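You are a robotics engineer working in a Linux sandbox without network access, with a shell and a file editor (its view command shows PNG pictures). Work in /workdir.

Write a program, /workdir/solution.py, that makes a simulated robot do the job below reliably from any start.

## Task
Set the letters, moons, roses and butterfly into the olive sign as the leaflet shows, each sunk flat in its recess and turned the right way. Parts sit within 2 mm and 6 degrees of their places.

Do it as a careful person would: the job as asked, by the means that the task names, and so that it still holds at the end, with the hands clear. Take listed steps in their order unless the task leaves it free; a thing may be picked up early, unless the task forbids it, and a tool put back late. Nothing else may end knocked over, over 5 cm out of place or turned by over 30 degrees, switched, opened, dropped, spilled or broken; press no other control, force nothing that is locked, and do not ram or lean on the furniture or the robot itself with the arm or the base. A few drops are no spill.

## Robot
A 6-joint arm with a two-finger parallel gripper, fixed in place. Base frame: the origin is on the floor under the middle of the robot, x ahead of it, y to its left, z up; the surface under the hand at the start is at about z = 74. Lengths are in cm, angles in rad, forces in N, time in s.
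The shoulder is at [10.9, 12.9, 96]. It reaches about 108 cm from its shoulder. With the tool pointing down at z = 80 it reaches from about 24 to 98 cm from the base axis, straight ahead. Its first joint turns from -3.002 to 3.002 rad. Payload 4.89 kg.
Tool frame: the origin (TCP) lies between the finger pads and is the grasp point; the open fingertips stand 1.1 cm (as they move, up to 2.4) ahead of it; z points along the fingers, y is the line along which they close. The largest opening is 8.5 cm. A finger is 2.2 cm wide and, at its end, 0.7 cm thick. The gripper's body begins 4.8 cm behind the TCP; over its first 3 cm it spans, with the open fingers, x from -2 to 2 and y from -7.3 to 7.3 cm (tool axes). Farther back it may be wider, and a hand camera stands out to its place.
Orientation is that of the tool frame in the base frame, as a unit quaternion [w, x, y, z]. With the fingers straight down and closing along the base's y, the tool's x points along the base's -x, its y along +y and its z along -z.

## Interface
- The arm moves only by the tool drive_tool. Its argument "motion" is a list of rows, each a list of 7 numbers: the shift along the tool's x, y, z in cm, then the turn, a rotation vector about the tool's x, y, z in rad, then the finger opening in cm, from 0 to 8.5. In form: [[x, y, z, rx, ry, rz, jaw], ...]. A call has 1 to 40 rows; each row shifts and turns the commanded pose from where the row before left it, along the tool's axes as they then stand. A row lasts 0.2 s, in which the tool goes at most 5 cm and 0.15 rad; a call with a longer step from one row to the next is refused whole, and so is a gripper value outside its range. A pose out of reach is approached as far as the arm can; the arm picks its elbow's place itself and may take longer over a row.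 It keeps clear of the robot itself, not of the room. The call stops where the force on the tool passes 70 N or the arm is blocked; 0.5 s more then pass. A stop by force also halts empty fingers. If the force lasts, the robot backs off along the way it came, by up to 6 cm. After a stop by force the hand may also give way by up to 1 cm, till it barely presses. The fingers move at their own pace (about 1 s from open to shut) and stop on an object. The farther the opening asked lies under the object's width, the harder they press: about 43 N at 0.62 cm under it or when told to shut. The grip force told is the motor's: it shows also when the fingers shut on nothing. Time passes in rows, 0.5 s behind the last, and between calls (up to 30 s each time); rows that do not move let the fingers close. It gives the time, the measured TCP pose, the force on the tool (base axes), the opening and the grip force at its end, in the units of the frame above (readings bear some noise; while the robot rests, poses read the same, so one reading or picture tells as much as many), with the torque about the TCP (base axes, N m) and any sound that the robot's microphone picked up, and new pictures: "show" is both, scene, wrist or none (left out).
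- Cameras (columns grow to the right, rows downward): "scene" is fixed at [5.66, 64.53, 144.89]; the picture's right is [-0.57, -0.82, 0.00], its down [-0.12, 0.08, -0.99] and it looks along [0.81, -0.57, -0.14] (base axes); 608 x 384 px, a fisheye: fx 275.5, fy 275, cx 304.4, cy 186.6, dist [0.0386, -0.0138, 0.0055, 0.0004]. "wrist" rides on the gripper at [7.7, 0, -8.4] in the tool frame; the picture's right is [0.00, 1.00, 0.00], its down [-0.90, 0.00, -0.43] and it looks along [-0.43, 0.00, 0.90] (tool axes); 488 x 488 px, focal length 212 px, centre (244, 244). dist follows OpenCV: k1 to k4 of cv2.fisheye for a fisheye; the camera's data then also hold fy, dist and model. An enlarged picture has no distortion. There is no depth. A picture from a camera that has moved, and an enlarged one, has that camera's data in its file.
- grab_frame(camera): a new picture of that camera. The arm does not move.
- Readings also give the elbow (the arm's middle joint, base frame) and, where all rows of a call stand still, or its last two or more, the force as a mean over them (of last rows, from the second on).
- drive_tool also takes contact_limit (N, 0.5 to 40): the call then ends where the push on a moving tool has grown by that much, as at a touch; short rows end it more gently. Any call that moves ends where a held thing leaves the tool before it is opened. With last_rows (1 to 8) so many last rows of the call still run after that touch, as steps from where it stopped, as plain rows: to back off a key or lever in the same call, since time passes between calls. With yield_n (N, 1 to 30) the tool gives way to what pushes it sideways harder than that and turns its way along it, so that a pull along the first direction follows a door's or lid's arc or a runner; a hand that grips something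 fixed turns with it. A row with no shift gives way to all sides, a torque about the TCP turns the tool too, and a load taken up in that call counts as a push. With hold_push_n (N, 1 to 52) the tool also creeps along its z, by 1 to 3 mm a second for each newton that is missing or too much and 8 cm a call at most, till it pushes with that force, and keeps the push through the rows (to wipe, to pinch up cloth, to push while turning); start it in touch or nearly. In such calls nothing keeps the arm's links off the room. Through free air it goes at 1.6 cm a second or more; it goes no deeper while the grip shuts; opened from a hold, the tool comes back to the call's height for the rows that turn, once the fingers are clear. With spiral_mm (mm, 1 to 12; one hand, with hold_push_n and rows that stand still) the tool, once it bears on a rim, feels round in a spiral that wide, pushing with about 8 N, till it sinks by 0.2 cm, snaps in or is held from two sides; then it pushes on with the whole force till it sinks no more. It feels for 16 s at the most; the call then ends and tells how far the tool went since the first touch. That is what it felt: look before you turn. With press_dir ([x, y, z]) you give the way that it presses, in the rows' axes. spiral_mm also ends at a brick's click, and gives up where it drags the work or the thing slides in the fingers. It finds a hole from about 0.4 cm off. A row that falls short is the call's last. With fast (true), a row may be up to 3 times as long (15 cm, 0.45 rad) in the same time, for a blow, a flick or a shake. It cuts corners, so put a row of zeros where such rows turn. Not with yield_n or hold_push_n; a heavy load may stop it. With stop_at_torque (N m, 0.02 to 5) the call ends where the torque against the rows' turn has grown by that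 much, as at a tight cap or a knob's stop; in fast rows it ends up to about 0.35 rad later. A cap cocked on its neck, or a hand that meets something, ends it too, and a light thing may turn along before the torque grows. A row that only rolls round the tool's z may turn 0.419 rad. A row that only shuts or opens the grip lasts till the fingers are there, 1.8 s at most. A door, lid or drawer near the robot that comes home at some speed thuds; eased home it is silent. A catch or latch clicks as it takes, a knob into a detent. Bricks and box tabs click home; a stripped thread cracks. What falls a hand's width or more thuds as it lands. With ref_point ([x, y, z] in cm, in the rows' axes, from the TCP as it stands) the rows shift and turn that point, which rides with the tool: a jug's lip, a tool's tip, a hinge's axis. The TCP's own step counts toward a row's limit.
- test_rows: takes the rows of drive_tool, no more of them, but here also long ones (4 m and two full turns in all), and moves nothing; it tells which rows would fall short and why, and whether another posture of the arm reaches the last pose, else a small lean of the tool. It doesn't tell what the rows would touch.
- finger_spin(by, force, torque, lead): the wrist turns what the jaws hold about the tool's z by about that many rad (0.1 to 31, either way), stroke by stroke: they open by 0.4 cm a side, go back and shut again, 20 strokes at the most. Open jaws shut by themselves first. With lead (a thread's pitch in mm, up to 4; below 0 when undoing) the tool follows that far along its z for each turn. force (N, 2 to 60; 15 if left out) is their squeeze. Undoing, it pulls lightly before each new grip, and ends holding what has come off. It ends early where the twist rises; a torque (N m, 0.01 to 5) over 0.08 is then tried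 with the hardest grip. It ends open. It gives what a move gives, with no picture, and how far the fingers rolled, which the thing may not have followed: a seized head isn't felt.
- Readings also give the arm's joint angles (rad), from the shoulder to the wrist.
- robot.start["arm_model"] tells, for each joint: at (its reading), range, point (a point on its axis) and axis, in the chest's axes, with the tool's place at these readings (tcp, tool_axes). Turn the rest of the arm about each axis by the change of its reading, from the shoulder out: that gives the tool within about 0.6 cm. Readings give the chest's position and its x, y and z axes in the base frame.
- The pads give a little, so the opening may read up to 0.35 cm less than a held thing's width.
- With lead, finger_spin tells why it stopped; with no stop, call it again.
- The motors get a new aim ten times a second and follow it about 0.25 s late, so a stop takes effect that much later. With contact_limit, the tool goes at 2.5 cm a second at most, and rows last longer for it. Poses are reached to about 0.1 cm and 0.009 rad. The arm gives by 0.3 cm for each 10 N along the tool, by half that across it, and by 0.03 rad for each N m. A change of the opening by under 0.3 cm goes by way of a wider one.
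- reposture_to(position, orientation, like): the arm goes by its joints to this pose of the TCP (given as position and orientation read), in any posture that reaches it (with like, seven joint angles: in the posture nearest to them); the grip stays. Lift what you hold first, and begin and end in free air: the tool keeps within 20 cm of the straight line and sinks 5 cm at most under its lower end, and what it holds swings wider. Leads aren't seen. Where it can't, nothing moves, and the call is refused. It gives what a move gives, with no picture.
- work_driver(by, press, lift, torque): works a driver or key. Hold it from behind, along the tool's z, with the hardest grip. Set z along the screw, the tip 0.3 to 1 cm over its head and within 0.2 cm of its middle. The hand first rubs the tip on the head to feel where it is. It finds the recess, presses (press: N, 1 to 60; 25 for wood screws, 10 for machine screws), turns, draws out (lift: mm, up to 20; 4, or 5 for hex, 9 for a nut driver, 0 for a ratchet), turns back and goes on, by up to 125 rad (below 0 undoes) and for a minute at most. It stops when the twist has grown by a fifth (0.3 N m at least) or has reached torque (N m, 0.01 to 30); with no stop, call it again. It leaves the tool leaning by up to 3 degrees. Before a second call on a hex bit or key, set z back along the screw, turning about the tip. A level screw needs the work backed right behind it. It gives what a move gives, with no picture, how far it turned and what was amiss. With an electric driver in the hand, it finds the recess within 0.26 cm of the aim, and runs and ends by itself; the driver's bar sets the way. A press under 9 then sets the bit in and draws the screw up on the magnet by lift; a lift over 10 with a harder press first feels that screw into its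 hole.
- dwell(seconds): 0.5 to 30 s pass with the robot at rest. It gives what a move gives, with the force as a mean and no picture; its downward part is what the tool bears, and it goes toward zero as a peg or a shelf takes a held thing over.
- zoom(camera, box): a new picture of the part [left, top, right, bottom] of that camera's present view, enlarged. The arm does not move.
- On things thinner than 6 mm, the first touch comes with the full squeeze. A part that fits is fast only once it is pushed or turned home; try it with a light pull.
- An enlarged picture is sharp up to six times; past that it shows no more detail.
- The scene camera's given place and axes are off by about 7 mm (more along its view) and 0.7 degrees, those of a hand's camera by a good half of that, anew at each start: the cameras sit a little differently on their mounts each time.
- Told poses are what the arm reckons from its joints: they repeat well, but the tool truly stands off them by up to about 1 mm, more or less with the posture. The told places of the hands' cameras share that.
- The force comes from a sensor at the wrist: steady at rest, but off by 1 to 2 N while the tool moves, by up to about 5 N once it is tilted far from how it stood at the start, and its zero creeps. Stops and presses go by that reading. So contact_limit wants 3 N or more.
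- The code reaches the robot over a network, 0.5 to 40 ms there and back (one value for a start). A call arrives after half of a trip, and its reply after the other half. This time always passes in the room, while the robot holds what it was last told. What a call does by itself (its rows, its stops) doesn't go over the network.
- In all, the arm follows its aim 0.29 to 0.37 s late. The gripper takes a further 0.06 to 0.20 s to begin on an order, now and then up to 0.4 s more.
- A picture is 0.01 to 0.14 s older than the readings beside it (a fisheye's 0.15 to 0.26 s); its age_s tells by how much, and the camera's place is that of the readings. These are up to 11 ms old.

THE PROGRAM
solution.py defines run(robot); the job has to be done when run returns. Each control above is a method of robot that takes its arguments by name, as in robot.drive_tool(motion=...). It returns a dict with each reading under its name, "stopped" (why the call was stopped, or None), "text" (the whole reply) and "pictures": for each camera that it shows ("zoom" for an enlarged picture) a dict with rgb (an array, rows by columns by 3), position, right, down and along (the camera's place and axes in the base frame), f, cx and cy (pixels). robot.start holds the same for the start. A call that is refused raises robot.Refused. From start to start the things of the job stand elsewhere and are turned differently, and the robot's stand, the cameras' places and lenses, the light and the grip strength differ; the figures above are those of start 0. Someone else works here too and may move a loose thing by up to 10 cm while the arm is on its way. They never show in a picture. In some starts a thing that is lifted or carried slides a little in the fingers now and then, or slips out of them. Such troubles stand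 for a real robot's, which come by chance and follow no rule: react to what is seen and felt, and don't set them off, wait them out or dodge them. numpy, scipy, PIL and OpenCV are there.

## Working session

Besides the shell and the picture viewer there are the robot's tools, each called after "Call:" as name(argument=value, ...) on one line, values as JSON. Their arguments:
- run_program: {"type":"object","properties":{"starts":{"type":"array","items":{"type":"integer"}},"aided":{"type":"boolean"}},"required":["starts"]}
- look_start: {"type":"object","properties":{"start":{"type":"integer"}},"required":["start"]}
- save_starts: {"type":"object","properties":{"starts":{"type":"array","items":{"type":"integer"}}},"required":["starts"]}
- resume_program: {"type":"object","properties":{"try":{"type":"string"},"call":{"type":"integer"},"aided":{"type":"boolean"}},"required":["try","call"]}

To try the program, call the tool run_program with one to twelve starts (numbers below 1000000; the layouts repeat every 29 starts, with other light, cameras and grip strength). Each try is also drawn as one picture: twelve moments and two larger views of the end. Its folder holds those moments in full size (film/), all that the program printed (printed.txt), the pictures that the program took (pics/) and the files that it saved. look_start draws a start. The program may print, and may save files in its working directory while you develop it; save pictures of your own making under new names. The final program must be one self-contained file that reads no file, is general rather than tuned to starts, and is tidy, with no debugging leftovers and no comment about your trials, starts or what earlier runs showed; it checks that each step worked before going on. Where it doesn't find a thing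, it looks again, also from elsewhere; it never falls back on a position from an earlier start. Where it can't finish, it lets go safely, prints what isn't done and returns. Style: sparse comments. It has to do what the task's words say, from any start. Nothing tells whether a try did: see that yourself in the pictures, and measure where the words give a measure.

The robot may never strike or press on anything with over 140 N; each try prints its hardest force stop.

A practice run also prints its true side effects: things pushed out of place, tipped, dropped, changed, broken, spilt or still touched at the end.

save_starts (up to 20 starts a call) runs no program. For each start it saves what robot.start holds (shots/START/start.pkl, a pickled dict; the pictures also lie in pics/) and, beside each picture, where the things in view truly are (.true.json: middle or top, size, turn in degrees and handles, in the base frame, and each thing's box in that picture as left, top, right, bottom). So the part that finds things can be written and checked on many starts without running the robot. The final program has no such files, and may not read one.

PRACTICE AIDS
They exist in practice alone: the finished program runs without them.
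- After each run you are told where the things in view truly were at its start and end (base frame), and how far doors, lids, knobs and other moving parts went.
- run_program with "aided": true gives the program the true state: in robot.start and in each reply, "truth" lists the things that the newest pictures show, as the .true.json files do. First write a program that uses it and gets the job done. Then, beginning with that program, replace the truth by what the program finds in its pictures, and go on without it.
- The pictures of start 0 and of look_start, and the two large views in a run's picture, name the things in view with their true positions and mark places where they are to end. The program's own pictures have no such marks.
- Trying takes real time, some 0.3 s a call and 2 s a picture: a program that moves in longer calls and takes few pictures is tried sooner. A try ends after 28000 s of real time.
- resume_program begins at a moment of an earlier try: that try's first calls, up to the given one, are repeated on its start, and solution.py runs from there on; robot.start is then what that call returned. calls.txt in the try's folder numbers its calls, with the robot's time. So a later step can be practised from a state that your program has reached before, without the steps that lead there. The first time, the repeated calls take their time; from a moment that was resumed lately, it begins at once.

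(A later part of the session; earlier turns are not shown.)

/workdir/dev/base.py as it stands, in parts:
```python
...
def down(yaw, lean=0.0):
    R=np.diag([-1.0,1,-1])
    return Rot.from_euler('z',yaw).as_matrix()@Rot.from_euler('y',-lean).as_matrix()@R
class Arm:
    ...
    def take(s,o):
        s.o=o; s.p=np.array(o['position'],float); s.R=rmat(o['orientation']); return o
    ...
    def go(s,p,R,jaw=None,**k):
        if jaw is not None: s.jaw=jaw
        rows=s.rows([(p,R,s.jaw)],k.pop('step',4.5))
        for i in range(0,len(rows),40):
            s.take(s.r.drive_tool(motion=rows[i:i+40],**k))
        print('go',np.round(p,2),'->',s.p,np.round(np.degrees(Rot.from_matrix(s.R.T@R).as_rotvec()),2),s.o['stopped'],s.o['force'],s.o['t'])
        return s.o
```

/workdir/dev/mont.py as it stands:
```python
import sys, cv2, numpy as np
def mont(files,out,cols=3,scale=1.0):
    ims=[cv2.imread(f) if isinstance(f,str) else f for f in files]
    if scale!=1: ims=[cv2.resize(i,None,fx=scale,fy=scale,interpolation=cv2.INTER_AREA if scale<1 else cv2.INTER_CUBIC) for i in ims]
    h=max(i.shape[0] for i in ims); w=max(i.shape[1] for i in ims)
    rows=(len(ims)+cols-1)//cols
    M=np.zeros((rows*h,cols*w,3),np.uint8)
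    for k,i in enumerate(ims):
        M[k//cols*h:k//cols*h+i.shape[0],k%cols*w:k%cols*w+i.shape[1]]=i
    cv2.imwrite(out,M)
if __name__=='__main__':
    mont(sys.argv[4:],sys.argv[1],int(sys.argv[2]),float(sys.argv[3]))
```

View /workdir/runs/004_start0/film.png

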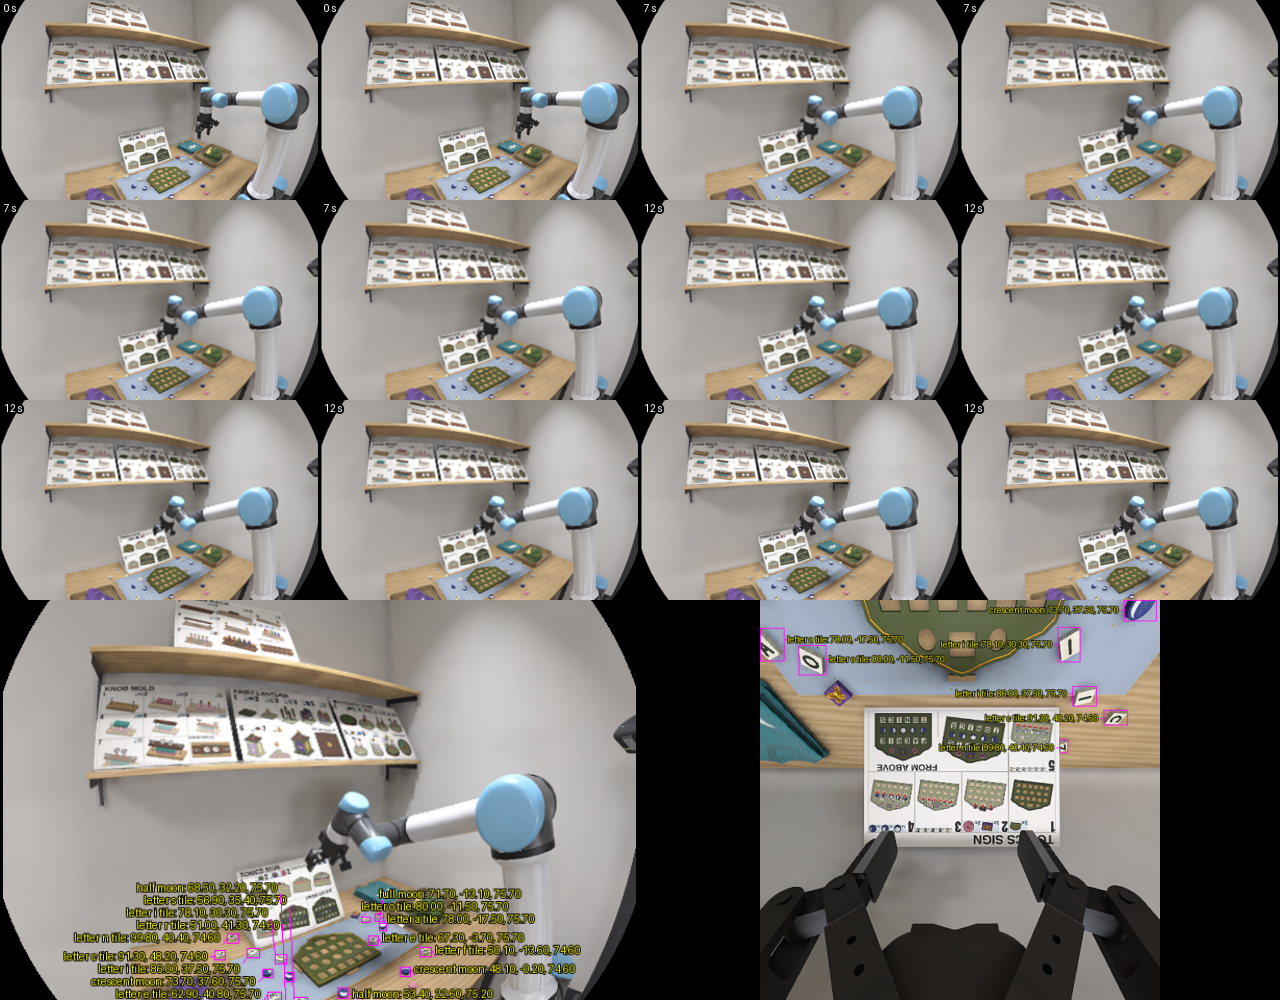

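```bash
cd /workdir; python3 -c "
import cv2,sys
sys.path.insert(0,'dev')
from mont import mont
P='runs/004_start0/pics/'
r=lambda n:cv2.rotate(cv2.imread(P+n),cv2.ROTATE_180)
mont([r('011_zoom.png'),r('010_zoom.png'),r('009_zoom.png'),r('008_zoom.png')],'dev/m1.png',2,1.5)
mont([P+'001_wrist.png',P+'002_zoom.png'],'dev/m2.png',2,1.5)
"
```

```text
(no output)
```

View /workdir/dev/m1.png

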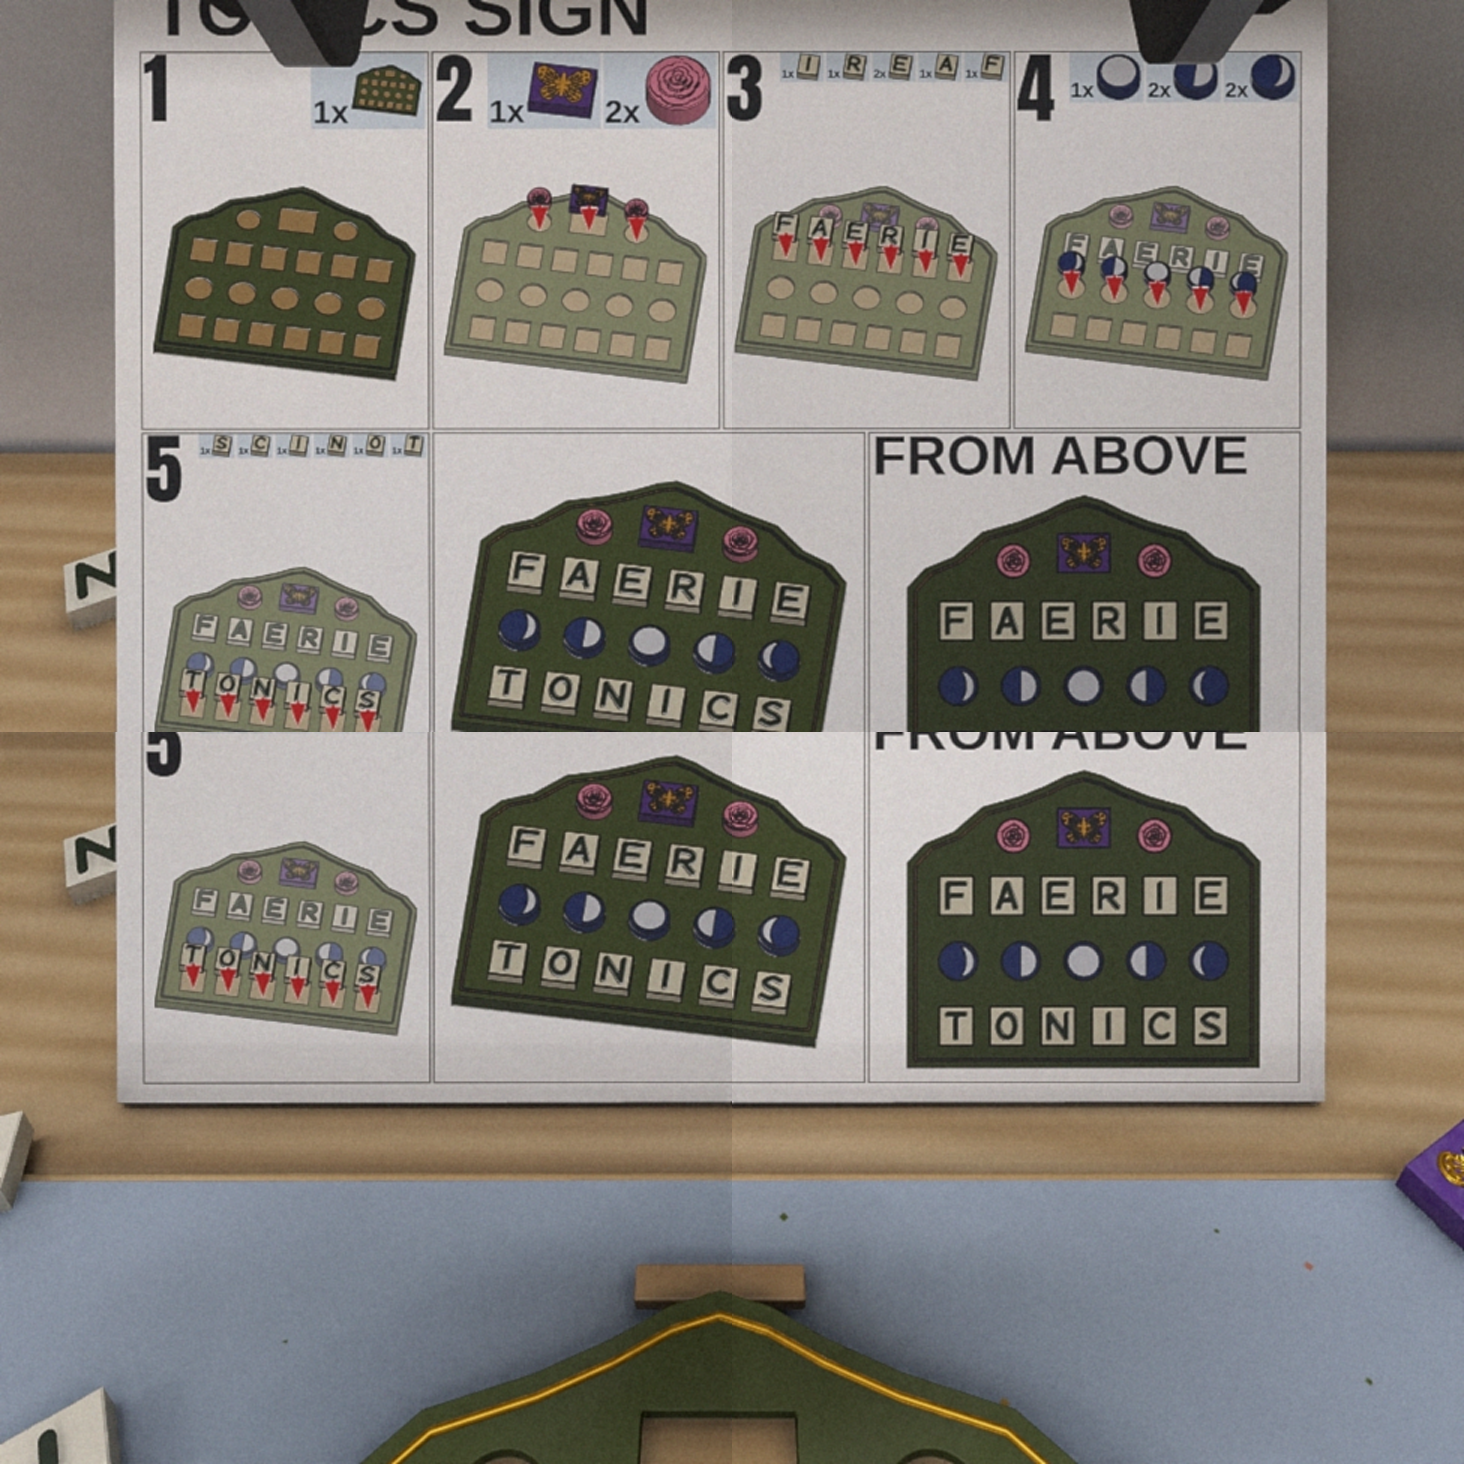

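View /workdir/dev/m2.png

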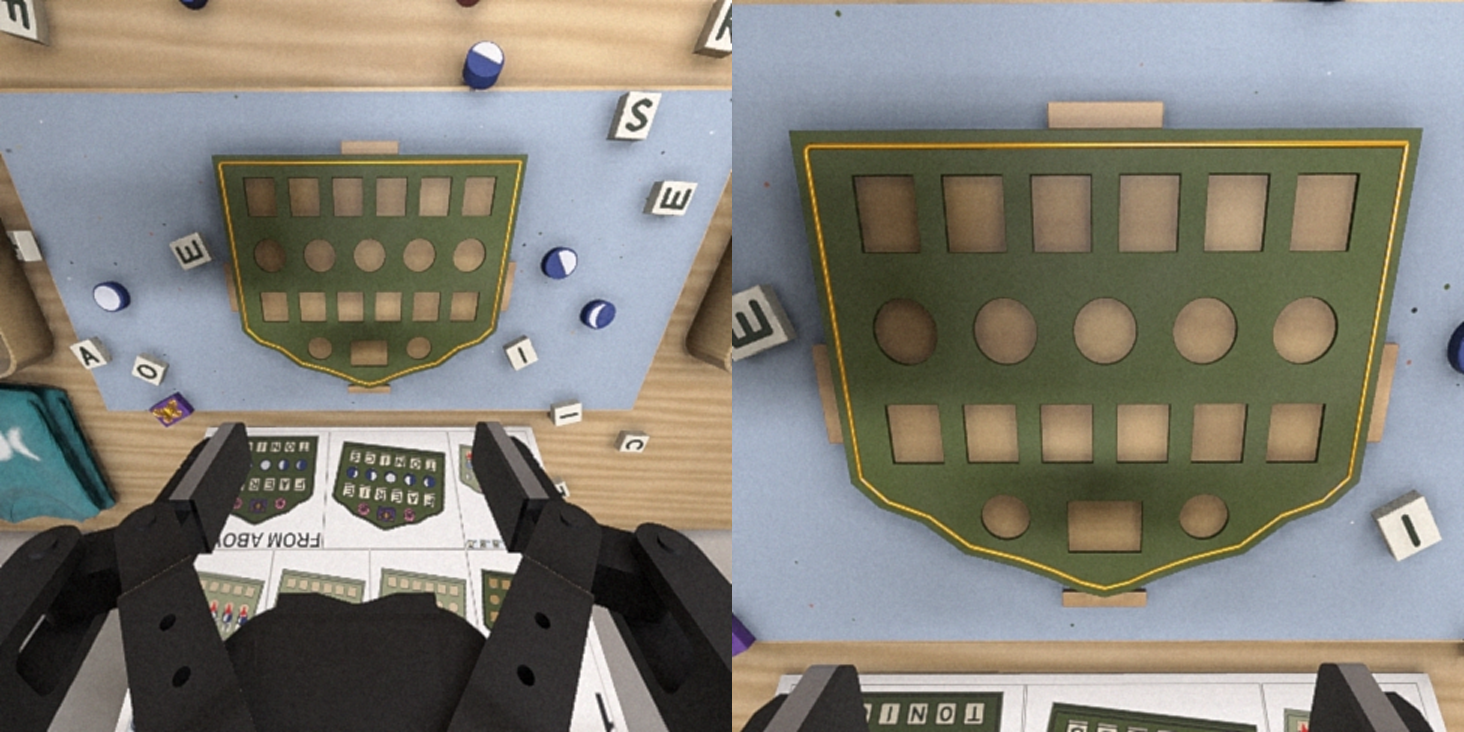

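```bash
cd /workdir; cat >> dev/base.py <<'E'
def proj(c,P):
    d=np.asarray(P,float)-c['position']; z=d@c['along']
    return np.stack([c['cx']+c['f']*(d@c['right'])/z,c['cy']+c['f']*(d@c['down'])/z],-1)
def cast(c,uv,z):
    d=c['along']+c['right']*(uv[0]-c['cx'])/c['f']+c['down']*(uv[1]-c['cy'])/c['f']
    return c['position']+d*(z-c['position'][2])/d[2]
def wristcam(a):
    R=a.R
    return dict(position=a.p+R@np.array([7.7,0,-8.4]),right=R@np.array([0,1.,0]),down=R@np.array([-0.9024,0,-0.431]),along=R@np.array([-0.431,0,0.9024]),f=212.,cx=244.,cy=244.)
def zoom_at(a,P,half):
    u,v=proj(wristcam(a),P); u=int(round(np.clip(u,half,488-half))); v=int(round(np.clip(v,half,488-half)))
    return a.r.zoom(camera='wrist',box=[u-half,v-half,u+half,v+half])
E
cat dev/base.py > solution.py; cat >> solution.py <<'E'
def run(robot):
    a=Arm(robot)
    w=robot.start['pictures']['wrist']
    P=[cast(w,uv,z) for uv,z in (((290,101),75.2),((384,143),75.2),((220,308),76),((267,143),75.2))]
    P+=[np.array(t['centre'])+[0,0,.6] for t in robot.start['truth'] if np.hypot(*t['centre'][:2])<104]
    t0=time.time()
    for p in P:
        a.go([p[0]+5,p[1],84.5],down(0)) if np.hypot(p[0],p[1])<86 else a.go([p[0]-6,p[1]-4,86],down(0.5))
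        zoom_at(a,p,41)
    print(time.time()-t0)
    # the sign
    for y in (3,13,23):
      for x in (72,81):
        a.go([x,y,85],down(0))
        robot.zoom(camera='wrist',box=[122,40,366,284])
    for yaw in (0,1.2,2.4,-1.2,-2.4):
        R=down(yaw); 
        a.go(np.array([72,13,93])-R[:,0]*3,R)
        robot.zoom(camera='wrist',box=[94,10,394,310])
    # fingertips
    a.go([45,13,85],down(0))
    for j in (8.5,6,4.5,3.6,3.0,2.6,1.3,0):
        a.go([45,13,77.2],down(0),j)
        robot.drive_tool(motion=[[0,0,0,0,0,0,j]]*5)
        a.take(robot.drive_tool(motion=[[0,0,0.1,0,0,0,j]]*30,contact_limit=4))
        print(j,a.o['text'])
        a.take(robot.dwell(seconds=0.5)); print(a.p,a.o['force'])
        robot.grab_frame(camera='wrist')
    a.go([45,13,90],down(0))
    print(time.time()-t0)
E
```

```text
(no output)
```

Call:
run_program(starts=[0], aided=true)

```text
start 0: the program ran to its end; ended at 129 s after 102 calls; force stops 0; side effects: none; picture: runs/005_start0/film.png
truly, at the start (base frame, cm): letter f tile middle [50.1, -13.6, 74.6], turned -13.0 degrees; letter a tile middle [78.0, -17.5, 75.7], turned 108.0 degrees; letter e tile middle [62.9, 40.8, 75.7], turned 176.0 degrees; letter r tile middle [51.0, 41.3, 74.6], turned 82.0 degrees; letter i tile middle [78.1, 30.3, 75.7], turned -58.0 degrees; letter e tile middle [67.3, -3.7, 75.7], turned -161.0 degrees; letter t tile middle [66.8, -20.3, 75.3], turned -179.0 degrees; letter o tile middle [80.0, -11.5, 75.7], turned -31.0 degrees; letter n tile middle [99.8, 40.4, 74.6], turned -60.0 degrees; letter i tile middle [86.0, 37.5, 75.7], turned 16.0 degrees; letter c tile middle [91.3, 48.2, 74.6], turned -3.0 degrees; letter s tile middle [56.9, 35.4,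 75.7], turned 87.0 degrees; crescent moon middle [73.7, 37.6, 75.7], turned -94.0 degrees; half moon middle [53.4, 22.6, 75.2], turned 146.0 degrees; full moon middle [71.7, -13.1, 75.7], turned 157.0 degrees; half moon middle [68.5, 32.2, 75.7], turned 123.0 degrees
truly, at the end (base frame, cm): letter f tile middle [50.1, -13.6, 74.6], turned -13.0 degrees; letter e tile middle [62.9, 40.8, 75.7], turned 176.0 degrees; letter r tile middle [51.0, 41.3, 74.6], turned 82.0 degrees; letter i tile middle [78.1, 30.3, 75.7], turned -58.0 degrees; letter e tile middle [67.3, -3.7, 75.7], turned -161.0 degrees; letter t tile middle [66.8, -20.3, 75.3], turned -179.0 degrees; letter o tile middle [80.0, -11.5, 75.7], turned -31.0 degrees; letter n tile middle [99.8, 40.4, 74.6], turned -60.0 degrees; letter i tile middle [86.0, 37.5, 75.7], turned 16.0 degrees; letter c tile middle [91.3, 48.2, 74.6], turned -3.0 degrees; letter s tile middle [56.9, 35.4, 75.7], turned 87.0 degrees; crescent moon middle [73.7, 37.6, 75.7], turned -94.0 degrees; half moon middle [53.4, 22.6, 75.2], turned 146.0 degrees; full moon middle [71.7, -13.1, 75.7], turned 157.0 degrees; half moon middle [68.5, 32.2, 75.7], turned 123.0 degrees; crescent moon middle [48.1, -0.2, 74.6], turned -44.0 degrees
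on: [-0.0, 0.01, 96.0]
chest axes: [[1.0, 0.0, 0.0], [0.0, 1.0, 0.0], [0.0, 0.0, 1.0]]
stopped in row 11: the force on the tool changed by as much as was asked; the commanded pose now lies on the row's line, as far along as the tool got
[45.05 13.01 76.36] [-0.2, -0.1, 0.3]
go [45.  13.  77.2] -> [44.91 12.98 77.16] [ 0.34  0.11 -0.34] None [-0.1, 0.3, -0.7] 108.8
2.6 t: 113.0
position: [44.97, 13.0, 76.38]
orientation: [0.001, 0.003, 1.0, 0.002]
force: [0.2, 0.1, -0.2]
wrist_torque: [-0.04, 0.0, 0.02]
finger_gap: 2.64
gripper_force: 0.1
joint angles: [-0.012, 0.311, 0.0, 2.417, 2.73, 1.567, -0.009]
elbow: [19.0, 0.49, 136.49]
joints allow a turn about the tool's z of: [2.967, -2.967]
chest position: [-0.0, 0.01, 96.0]
chest axes: [[1.0, 0.0, 0.0], [0.0, 1.0, 0.0], [0.0, 0.0, 1.0]]
stopped in row 10: the force on the tool changed by as much as was asked; the commanded pose now lies on the row's line, as far along as the tool got
[44.97 13.   76.38] [0.1, -0.2, -0.2]
go [45.  13.  77.2] -> [44.95 13.   77.18] [-0.23 -0.23  0.23] None [0.3, 0.2, -0.4] 115.5
1.3 t: 119.7
position: [44.95, 13.0, 76.42]
orientation: [-0.002, -0.002, 1.0, -0.001]
force: [-0.3, 0.2, 0.8]
wrist_torque: [-0.04, 0.01, 0.01]
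finger_gap: 1.33
gripper_force: 0.1
joint angles: [-0.009, 0.311, 0.0, 2.412, 2.721, 1.573, -0.012]
elbow: [18.99, 0.58, 136.51]
joints allow a turn about the tool's z of: [2.967, -2.967]
chest position: [-0.0, 0.01, 96.0]
chest axes: [[1.0, 0.0, 0.0], [0.0, 1.0, 0.0], [0.0, 0.0, 1.0]]
stopped in row 10: the force on the tool changed by as much as was asked; the commanded pose now lies on the row's line, as far along as the tool got
[44.95 13.   76.42] [-0.4, 0.2, 0.8]
go [45.  13.  77.2] -> [44.99 13.04 77.17] [-0.11 -0.11 -0.34] None [-0.2, 0.1, -0.2] 122.2
0 t: 126.5
position: [44.98, 13.04, 76.38]
orientation: [-0.001, 0.003, 1.0, -0.001]
force: [0.0, 0.3, -0.2]
wrist_torque: [-0.04, -0.05, 0.02]
finger_gap: 0.0
gripper_force: 31.2
joint angles: [-0.007, 0.312, 0.0, 2.412, 2.723, 1.573, -0.003]
elbow: [19.1, 0.59, 136.4]
joints allow a turn about the tool's z of: [2.967, -2.967]
chest position: [-0.0, 0.01, 96.0]
chest axes: [[1.0, 0.0, 0.0], [0.0, 1.0, 0.0], [0.0, 0.0, 1.0]]
stopped in row 10: the force on the tool changed by as much as was asked; the commanded pose now lies on the row's line, as far along as the tool got
[44.98 13.04 76.38] [0.1, 0.2, -0.4]
go [45 13 90] -> [44.93 12.97 90.03] [0.34 0.34 0.23] None [0.1, 0.7, -0.2] 128.9
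151.09830141067505
```

```bash
cd /workdir; P=runs/005_start0; grep -E "^(go|\[|[0-9.]+ t:|position|finger_gap)" $P/printed.txt | tail -62 | cut -c1-120; ls $P/pics/*.png | tr '\n' ' ' | sed 's#runs/005_start0/pics/##g'; python3 dev/mont.py dev/m1.png 5 0.66 $(ls $P/pics/*zoom.png | head -19)
```

```text
go [ 71.8 -20.3  84.5] -> [ 71.86 -20.34  84.5 ] [ 0.    0.23 -0.11] None [0.0, 0.0, -0.1] 25.7
go [ 85.  -11.5  84.5] -> [ 84.89 -11.48  84.55] [-0.11  0.23  0.34] None [-0.2, 0.0, 0.0] 28.1
go [80.  33.5 86. ] -> [80.04 33.51 85.96] [ 0.06 -0.22 -0.05] None [0.0, -0.3, 0.2] 31.0
go [85.3 44.2 86. ] -> [85.33 44.18 85.98] [ 0.06 -0.22 -0.16] None [0.2, 0.0, 0.1] 32.6
go [61.9 35.4 84.5] -> [61.97 35.38 84.42] [-0.11  0.11  0.23] None [0.0, -0.1, -0.1] 35.5
go [78.7 37.6 84.5] -> [78.68 37.65 84.57] [0.11 0.   0.23] None [-0.3, -0.3, 0.1] 36.9
go [58.4 22.6 84.5] -> [58.28 22.68 84.49] [ 0.23  0.46 -0.34] None [0.1, 0.1, -0.3] 38.8
go [ 76.7 -13.1  84.5] -> [ 76.79 -13.14  84.39] [ 0.   -0.34 -0.34] None [-0.2, 0.4, 0.1] 41.5
go [73.5 32.2 84.5] -> [73.15 32.21 84.36] [-0.23 -0.34  0.23] None [0.4, 0.0, -0.4] 44.4
go [72  3 85] -> [72.09  3.03 85.03] [0.   0.23 0.34] None [0.0, 0.4, -0.6] 47.3
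go [81  3 85] -> [80.96  2.98 85.04] [ 0.    0.34 -0.23] None [0.3, 0.4, -0.3] 49.3
go [72 13 85] -> [72.   13.   85.03] [ 0.   -0.23  0.11] None [0.0, 0.2, -0.2] 50.6
go [81 13 85] -> [81.05 12.98 84.94] [ 0.11 -0.11  0.11] None [0.2, -0.1, -0.3] 51.9
go [72 23 85] -> [71.95 23.05 85.02] [0.11 0.23 0.11] None [0.4, 0.0, -0.2] 53.5
go [81 23 85] -> [81.01 22.91 84.99] [-0.34 -0.23 -0.34] None [0.1, 0.4, -0.2] 54.8
go [75. 13. 93.] -> [75.02 12.98 92.97] [0.34 0.23 0.  ] None [0.2, 0.1, 0.0] 56.3
go [73.09 15.8  93.  ] -> [73.06 15.83 93.01] [ 0.22 -0.12 -0.1 ] None [-0.3, 0.2, -0.2] 58.8
go [69.79 15.03 93.  ] -> [69.76 14.96 92.98] [ 0.11 -0.04  0.29] None [0.5, 0.2, 0.0] 61.2
go [73.09 10.2  93.  ] -> [70.63 13.92 92.94] [   0.76    0.14 -115.26] None [0.0, -0.1, -0.3] 63.1
go [69.79 10.97 93.  ] -> [70.63 13.93 92.95] [  0.5   -0.31 -46.5 ] None [0.2, -0.1, -0.4] 64.0
go [45 13 85] -> [44.94 12.97 85.11] [-0.23 -0.11  0.23] None [0.7, 0.4, 0.2] 69.1
go [45.  13.  77.2] -> [45.04 13.06 77.27] [-0.23 -0.23 -0.34] None [0.3, 0.2, 0.4] 70.2
8.5 t: 77.3
position: [45.07, 13.06, 75.09]
finger_gap: 8.52
[45.07 13.06 75.09] [0.3, 0.0, 0.6]
go [45.  13.  77.2] -> [44.91 12.95 77.18] [0.34 0.23 0.23] None [0.1, 0.1, -0.6] 79.8
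6 t: 85.3
position: [44.96, 12.94, 75.89]
finger_gap: 6.04
[44.96 12.93 75.9 ] [0.2, 0.6, 0.6]
go [45.  13.  77.2] -> [45.03 13.04 77.2 ] [-0.23 -0.11 -0.34] None [0.0, 0.4, -0.1] 87.8
4.5 t: 92.5
position: [45.03, 13.07, 76.18]
finger_gap: 4.52
[45.03 13.07 76.18] [-0.1, 0.2, 0.1]
go [45.  13.  77.2] -> [44.94 12.94 77.2 ] [-0.23 -0.11  0.23] None [0.3, 0.3, -0.5] 95.1
3.6 t: 99.4
position: [44.97, 12.93, 76.3]
finger_gap: 3.64
[44.97 12.93 76.3 ] [0.1, 0.4, 0.2]
go [45.  13.  77.2] -> [45.03 13.04 77.23] [-0.23 -0.23  0.23] None [0.0, 0.1, -0.3] 102.0
3.0 t: 106.3
position: [45.05, 13.01, 76.35]
finger_gap: 3.04
[45.05 13.01 76.36] [-0.2, -0.1, 0.3]
go [45.  13.  77.2] -> [44.91 12.98 77.16] [ 0.34  0.11 -0.34] None [-0.1, 0.3, -0.7] 108.8
2.6 t: 113.0
position: [44.97, 13.0, 76.38]
finger_gap: 2.64
[44.97 13.   76.38] [0.1, -0.2, -0.2]
go [45.  13.  77.2] -> [44.95 13.   77.18] [-0.23 -0.23  0.23] None [0.3, 0.2, -0.4] 115.5
1.3 t: 119.7
position: [44.95, 13.0, 76.42]
finger_gap: 1.33
[44.95 13.   76.42] [-0.4, 0.2, 0.8]
go [45.  13.  77.2] -> [44.99 13.04 77.17] [-0.11 -0.11 -0.34] None [-0.2, 0.1, -0.2] 122.2
0 t: 126.5
position: [44.98, 13.04, 76.38]
finger_gap: 0.0
[44.98 13.04 76.38] [0.1, 0.2, -0.4]
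go [45 13 90] -> [44.93 12.97 90.03] [0.34 0.34 0.23] None [0.1, 0.7, -0.2] 128.9
000_scene.png 000_wrist.png 002_zoom.png 004_zoom.png 007_zoom.png 009_zoom.png 011_zoom.png 014_zoom.png 016_zoom.png 019_zoom.png 021_zoom.png 024_zoom.png 026_zoom.png 028_zoom.png 031_zoom.png 033_zoom.png 035_zoom.png 038_zoom.png 040_zoom.png 042_zoom.png 045_zoom.png 047_zoom.png 049_zoom.png 052_zoom.png 054_zoom.png 056_zoom.png 058_zoom.png 061_zoom.png 063_zoom.png 065_zoom.png 068_zoom.png 070_zoom.png 078_wrist.png 084_wrist.png 090_wrist.png 096_wrist.png 102_wrist.png 108_wrist.png 114_wrist.png 120_wrist.png 
```

View /workdir/dev/m1.png

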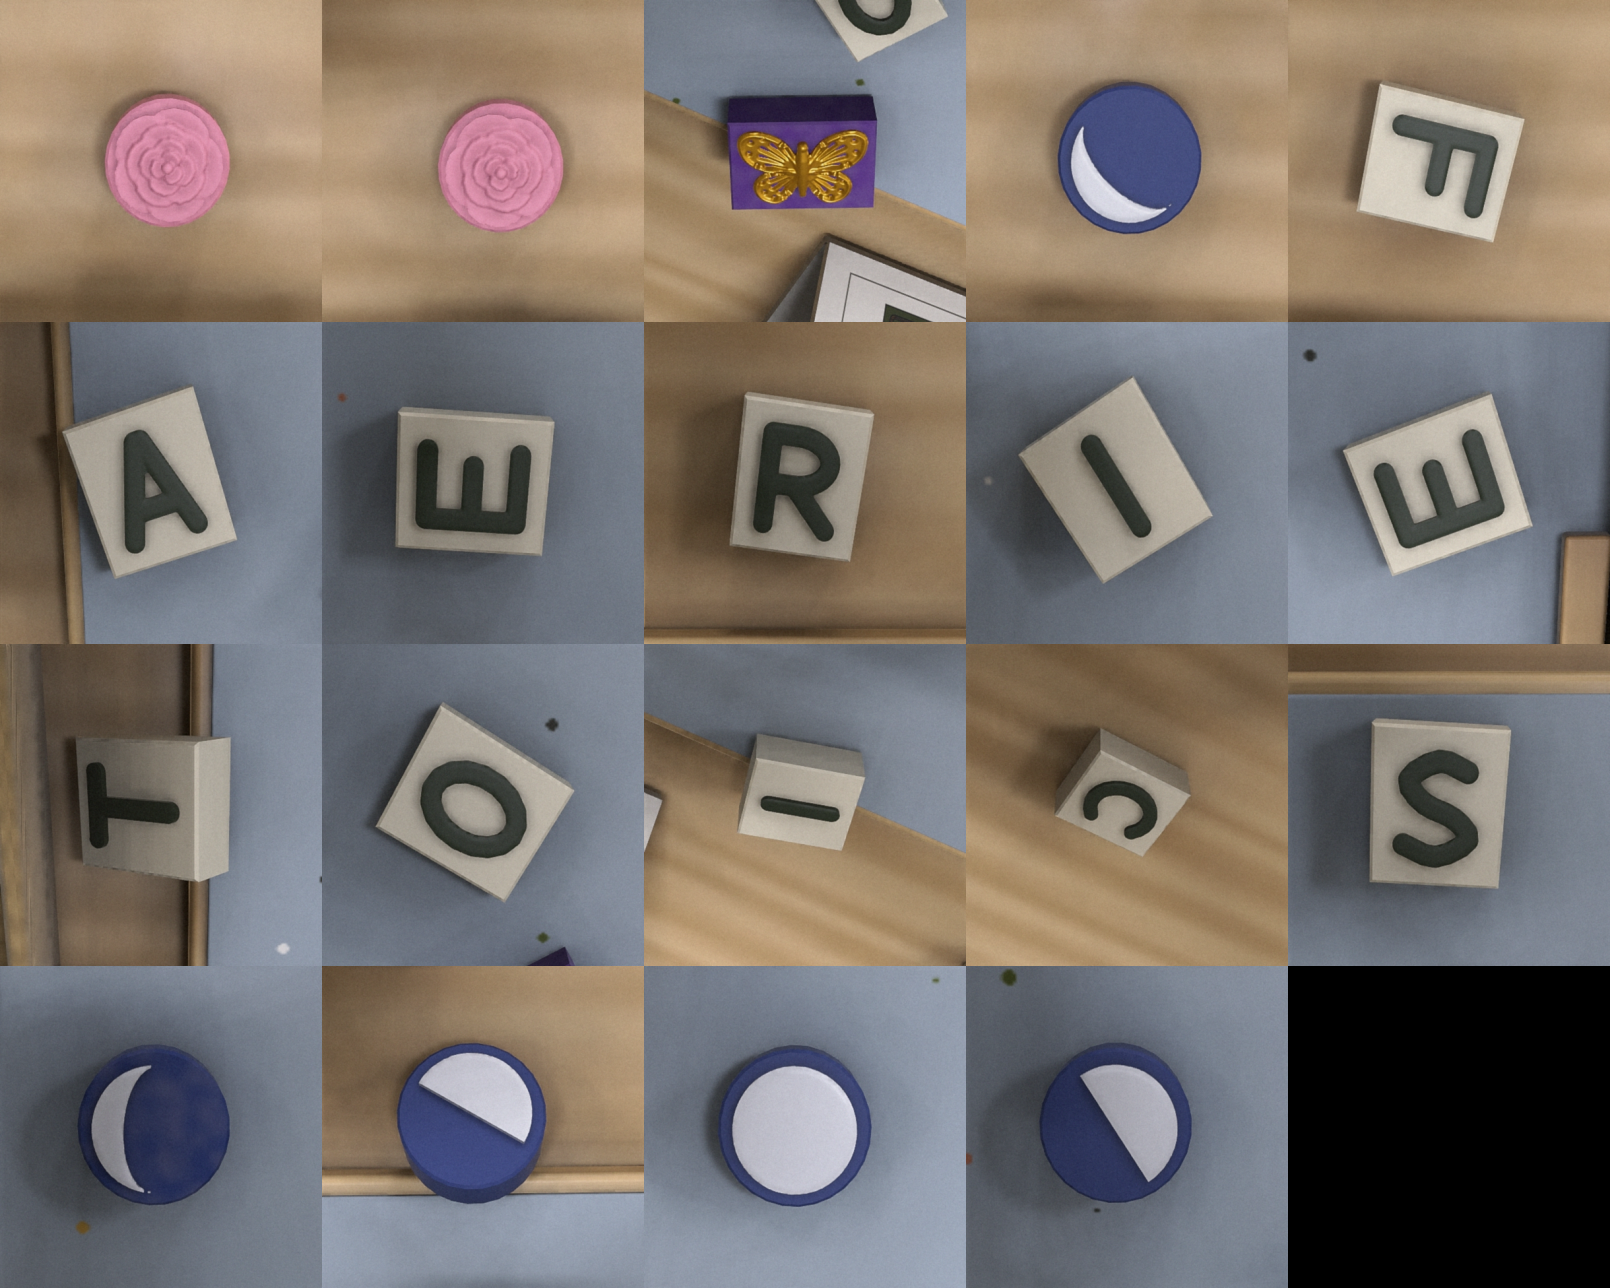

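```bash
cd /workdir; P=runs/005_start0/pics; python3 dev/mont.py dev/m1.png 3 1 $P/{047,049,052,054,061,065}_zoom.png $P/{090,102,120}_wrist.png; cat $P/052_zoom.json
```

```text
{"position": [64.23, 13.06, 93.48], "right": [-0.0009, 1.0, 0.0007], "down": [0.9039, 0.0005, 0.4278], "along": [0.4278, 0.001, -0.9039], "f": 423.9, "cx": 244.0, "cy": 408.0, "age_s": 0.032}
```

View /workdir/dev/m1.png

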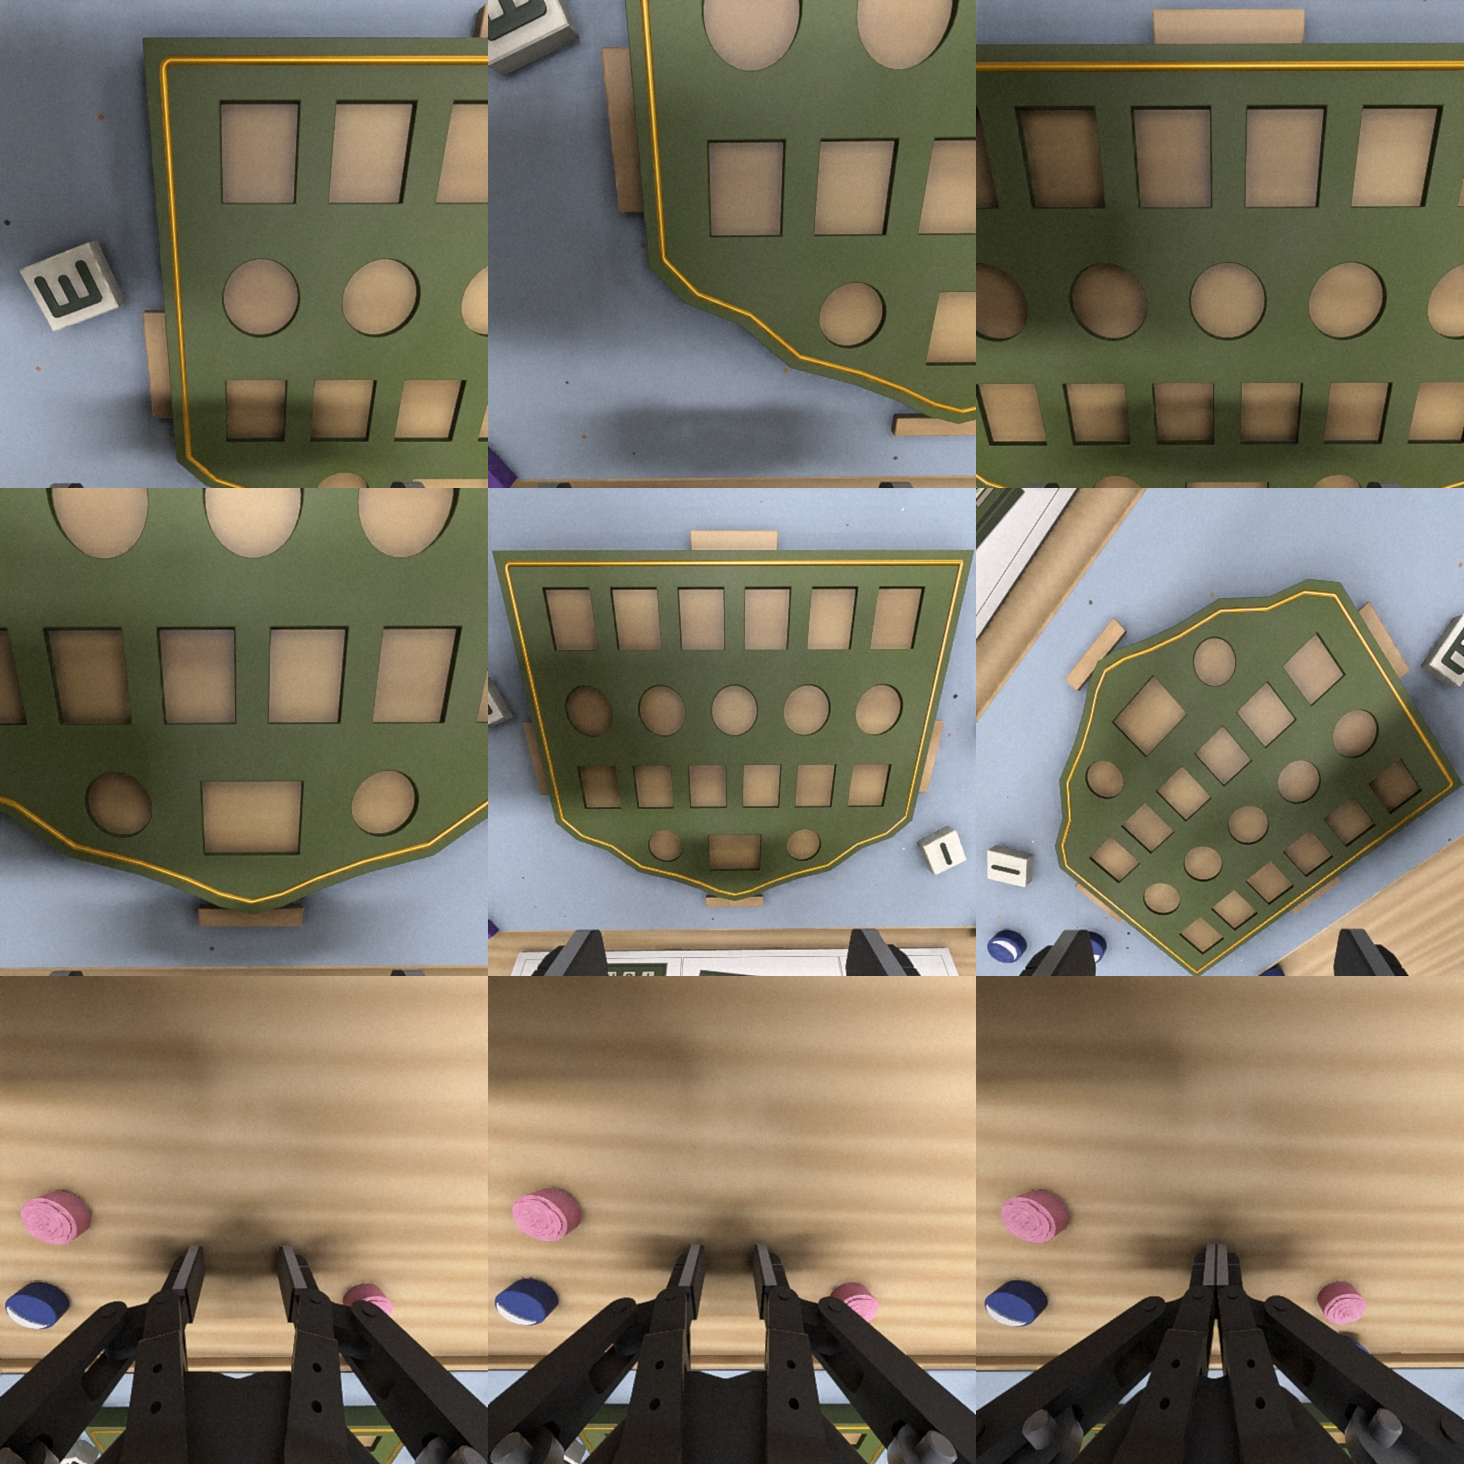

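```bash
cd /workdir; cat > dev/vt.py <<'E'
import json, cv2, numpy as np
from scipy.spatial.transform import Rotation as Rot
def load(path):
    c=json.load(open(path[:-4]+'.json'))
    for k in ('position','right','down','along'): c[k]=np.array(c[k],float)
    c['rgb']=cv2.imread(path)[...,::-1].copy()
    return c
class Cam:
    def __init__(s,c,d=np.zeros(6)):
        M=np.stack([c['right'],c['down'],c['along']],1); U,_,V=np.linalg.svd(M); M=U@V
        s.R=M@Rot.from_rotvec(d[3:]).as_matrix(); s.p=c['position']+M@d[:3]
        s.f=c['f']; s.c=np.array([c['cx'],c['cy']])-0.5; s.rgb=c['rgb']
    def proj(s,P):
        q=(np.asarray(P)-s.p)@s.R
        return q[...,:2]/q[...,2:]*s.f+s.c
    def cast(s,uv,z):
        uv=np.asarray(uv,float)
        d=np.concatenate([(uv-s.c)/s.f,np.ones(uv.shape[:-1]+(1,))],-1)@s.R.T
        return s.p+d*((z-s.p[2])/d[...,2:])
    def ortho(s,o,ex,ey,w,h,res):
        X,Y=np.meshgrid((np.arange(w)-w/2+.5)*res,-(np.arange(h)-h/2+.5)*res)
        uv=s.proj(np.array(o)+X[...,None]*np.array(ex)+Y[...,None]*np.array(ey)).astype(np.float32)
        return cv2.remap(s.rgb,uv[...,0],uv[...,1],cv2.INTER_CUBIC)
def save(p,im): cv2.imwrite(p,im[...,::-1])
E
cat > dev/signfit.py <<'E'
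import sys; sys.path.insert(0,'dev')
from vt import *
from scipy.optimize import least_squares
from scipy.ndimage import map_coordinates, gaussian_filter
P='runs/005_start0/pics/'
cs=[load(P+f'{n:03d}_zoom.png') for n in (47,49,52,54,56,58,61,63,65)]
c=Cam(cs[6]); o=c.ortho([72,13,76.2],[0,-1,0],[1,0,0],720,640,0.05)
m=(o[...,0].astype(int)-o[...,1]>8).astype(np.uint8); m=cv2.morphologyEx(m,cv2.MORPH_OPEN,np.ones((15,15)))
n,l,st,ce=cv2.connectedComponentsWithStats(m)
for s_,e in zip(st[1:],ce[1:]): print(np.round([(e[0]-359.5)*.05,-(e[1]-319.5)*.05,s_[2]*.05,s_[3]*.05],2))
E
python3 dev/signfit.py
```

```text
[16.29 14.38  3.9   2.45]
[ 0.34 14.43 22.4   2.55]
[-15.84  14.25   4.75   2.4 ]
[-1.74 10.51  2.25  1.05]
[ 1.04 10.52  2.25  1.05]
[-0.32  5.89  3.95  2.9 ]
[-5.72  5.27  2.5   2.45]
[5.07 5.32 2.45 2.4 ]
[5.51 0.77 2.55 3.  ]
[9.4  0.79 2.5  2.95]
[-10.03   0.65   2.55   3.  ]
[-6.15  0.7   2.6   3.  ]
[-2.25  0.7   2.6   3.  ]
[1.62 0.72 2.6  3.  ]
[-9.86 -4.3   2.9   2.9 ]
[-5.07 -4.29  2.9   2.9 ]
[-0.3  -4.27  2.9   2.9 ]
[ 4.47 -4.26  2.85  2.9 ]
[ 9.26 -4.23  2.75  2.75]
[-9.97 -9.29  2.55  3.05]
[-6.1  -9.25  2.6   3.  ]
[-2.21 -9.25  2.6   3.  ]
[ 1.65 -9.24  2.6   3.  ]
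[ 5.54 -9.24  2.6   3.  ]
[ 9.43 -9.23  2.55  2.95]
[ -0.26 -12.91   4.85   0.9 ]
```

```bash
cd /workdir; cat > dev/signfit.py <<'E'
import sys; sys.path.insert(0,'dev')
from vt import *
from scipy.optimize import least_squares
from scipy.ndimage import map_coordinates, gaussian_filter
P='runs/005_start0/pics/'
cs=[load(P+f'{n:03d}_zoom.png') for n in (47,49,52,54,56,58,61,63,65)]
names='lp ly1 ly2 lw lh mp mr rx ry rr by bw bh depth'.split()
g0=np.array([3.9,5,-5,2.7,3.1,4.8,1.5,5.4,9.6,1.25,10.2,4.0,3.0,0.4])
def outline(g):
    lp,ly1,ly2,lw,lh,mp,mr,rx,ry,rr,by,bw,bh,depth=g
    pts=[];nr=[]
    def rect(x,y,w,h):
        for t in np.linspace(-.35,.35,6):
            for s in (-1,1):
                pts.append((x+t*w,y+s*h/2));nr.append((0,s)); pts.append((x+s*w/2,y+t*h));nr.append((s,0))
    def circ(x,y,r):
        for a in np.arange(24)*np.pi/12+.05: pts.append((x+r*np.cos(a),y+r*np.sin(a)));nr.append((np.cos(a),np.sin(a)))
    for i in range(6): rect((i-2.5)*lp,ly1,lw,lh); rect((i-2.5)*lp,ly2,lw,lh)
    for i in range(5): circ((i-2)*mp,0,mr)
    circ(rx,ry,rr);circ(-rx,ry,rr);rect(0,by,bw,bh)
    return np.c_[pts,np.zeros(len(pts))],np.c_[nr,np.zeros(len(pts))]
def unpack(x): return x[:14],x[14:18],x[18:24],x[24:].reshape(-1,6)
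def world(x,k,wall=None):
    g,s,d,e=unpack(x); c=Cam(cs[k],d+e[k]); p,n=outline(g)
    R=Rot.from_euler('z',s[3]).as_matrix(); p=p@R.T+s[:3]; n=n@R.T
    dd=c.p-p; t=-(dd*n).sum(1)/dd[:,2]
    if wall is None: wall=t>0
    p[wall,2]-=g[13]
    return c,p,n,wall,t
x=np.r_[g0,67.75,13.3,76.2,-np.pi/2+.005,np.zeros(6+6*len(cs))]
for it,L in enumerate((14,10,6,4,3,3)):
    obs=[]
    for k in range(len(cs)):
        c,p,n,wall,t=world(x,k)
        u=c.proj(p); tan=c.proj(p+0.01*np.cross(n,[0,0,1]))-u; nn=np.c_[tan[:,1],-tan[:,0]]; nn/=np.linalg.norm(nn,axis=1)[:,None]
        nn*=np.sign(((c.proj(p+.01*n)-u)*nn).sum(1))[:,None]
        ok=(u>L+3).all(1)&(u<484-L).all(1)&(np.abs(t)>0.12)
        s=np.arange(-L,L+.01,.25); q=u[:,None]+s[None,:,None]*nn[:,None]
        im=gaussian_filter(c.rgb[...,0].astype(float),0.8)
        pr=map_coordinates(im,[q[...,1],q[...,0]],order=3,mode='nearest'); gr=-np.gradient(pr,axis=1)
        j=gr[:,1:-1].argmax(1)+1; i=np.arange(len(j)); a,b,cc=gr[i,j-1],gr[i,j],gr[i,j+1]
        off=s[j]+.25*np.clip(.5*(a-cc)/(a-2*b+cc-1e-9),-1,1); ok&=b>1
        obs.append((ok,wall,(u+off[:,None]*nn)[ok],nn[ok]))
    def res(x):
        r=[]
        for k,(ok,wall,q,nn) in enumerate(obs):
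            c,p,n,_,_=world(x,k,wall); r.append(((c.proj(p[ok])-q)*nn).sum(1))
        g,s,d,e=unpack(x)
        return np.r_[np.concatenate(r),(e/([.03]*3+[.001]*3)).ravel()*.5,d/([.4]*3+[.007]*3)*.3]
    r=least_squares(res,x,loss='soft_l1',f_scale=.5,max_nfev=12); x=r.x
    g,s,d,e=unpack(x); print(L,np.median(np.abs(r.fun)).round(3),dict(zip(names,g.round(3).tolist())),s.round(3),d.round(4))
print(e.round(3)[:,:3],np.degrees(e[:,3:]).round(2))
np.save('dev/cal0.npy',np.r_[s,d])
E
time python3 dev/signfit.py
```

```text
14 0.319 {'lp': 3.911, 'ly1': 5.003, 'ly2': -5.012, 'lw': 2.685, 'lh': 3.103, 'mp': 4.81, 'mr': 1.504, 'rx': 5.401, 'ry': 9.603, 'rr': 1.267, 'by': 10.202, 'bw': 4.002, 'bh': 3.003, 'depth': 0.39} [67.744 13.306 76.214 -1.568] [-0.002  -0.0041  0.014   0.0012  0.0002  0.0005]
10 0.135 {'lp': 3.904, 'ly1': 4.991, 'ly2': -5.007, 'lw': 2.617, 'lh': 3.025, 'mp': 4.804, 'mr': 1.501, 'rx': 5.405, 'ry': 9.599, 'rr': 1.297, 'by': 10.192, 'bw': 4.012, 'bh': 3.021, 'depth': 0.25} [67.63  13.574 76.125 -1.571] [ 0.2319 -0.0742  0.0621  0.0029 -0.0013  0.0044]
6 0.136 {'lp': 3.905, 'ly1': 4.992, 'ly2': -5.006, 'lw': 2.622, 'lh': 3.032, 'mp': 4.805, 'mr': 1.503, 'rx': 5.406, 'ry': 9.6, 'rr': 1.3, 'by': 10.194, 'bw': 4.014, 'bh': 3.023, 'depth': 0.262} [67.631 13.574 76.152 -1.572] [ 0.228  -0.0605  0.04    0.003  -0.0013  0.0047]
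4 0.128 {'lp': 3.906, 'ly1': 4.996, 'ly2': -5.007, 'lw': 2.626, 'lh': 3.033, 'mp': 4.807, 'mr': 1.505, 'rx': 5.409, 'ry': 9.604, 'rr': 1.303, 'by': 10.201, 'bw': 4.013, 'bh': 3.023, 'depth': 0.262} [67.627 13.574 76.125 -1.571] [ 0.2282 -0.0645  0.0556  0.0032 -0.0012  0.0043]
3 0.122 {'lp': 3.906, 'ly1': 4.998, 'ly2': -5.008, 'lw': 2.627, 'lh': 3.034, 'mp': 4.807, 'mr': 1.506, 'rx': 5.408, 'ry': 9.606, 'rr': 1.304, 'by': 10.203, 'bw': 4.012, 'bh': 3.026, 'depth': 0.263} [67.625 13.575 76.118 -1.571] [ 0.2285 -0.0633  0.058   0.0034 -0.0012  0.0042]
3 0.123 {'lp': 3.906, 'ly1': 4.998, 'ly2': -5.008, 'lw': 2.627, 'lh': 3.034, 'mp': 4.807, 'mr': 1.506, 'rx': 5.408, 'ry': 9.606, 'rr': 1.304, 'by': 10.203, 'bw': 4.013, 'bh': 3.026, 'depth': 0.263} [67.625 13.575 76.118 -1.571] [ 0.2286 -0.0635  0.0581  0.0034 -0.0012  0.0042]
[[ 0.005  0.009  0.003]
 [-0.006 -0.007  0.005]
 [-0.031 -0.001  0.002]
 [ 0.011 -0.015  0.003]
 [-0.007 -0.001  0.017]
 [-0.003  0.008 -0.004]
 [ 0.024 -0.012  0.011]
 [ 0.003  0.01  -0.017]
 [-0.     0.007 -0.027]] [[ 0.   -0.02 -0.01]
 [ 0.01 -0.02 -0.01]
 [-0.   -0.03  0.01]
 [ 0.03 -0.    0.03]
 [-0.01  0.01 -0.01]
 [-0.    0.02 -0.04]
 [-0.03  0.03 -0.01]
 [-0.    0.01  0.02]
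 [ 0.01  0.    0.02]]
real	0m33.872s
user	0m36.484s
sys	0m0.088s
```

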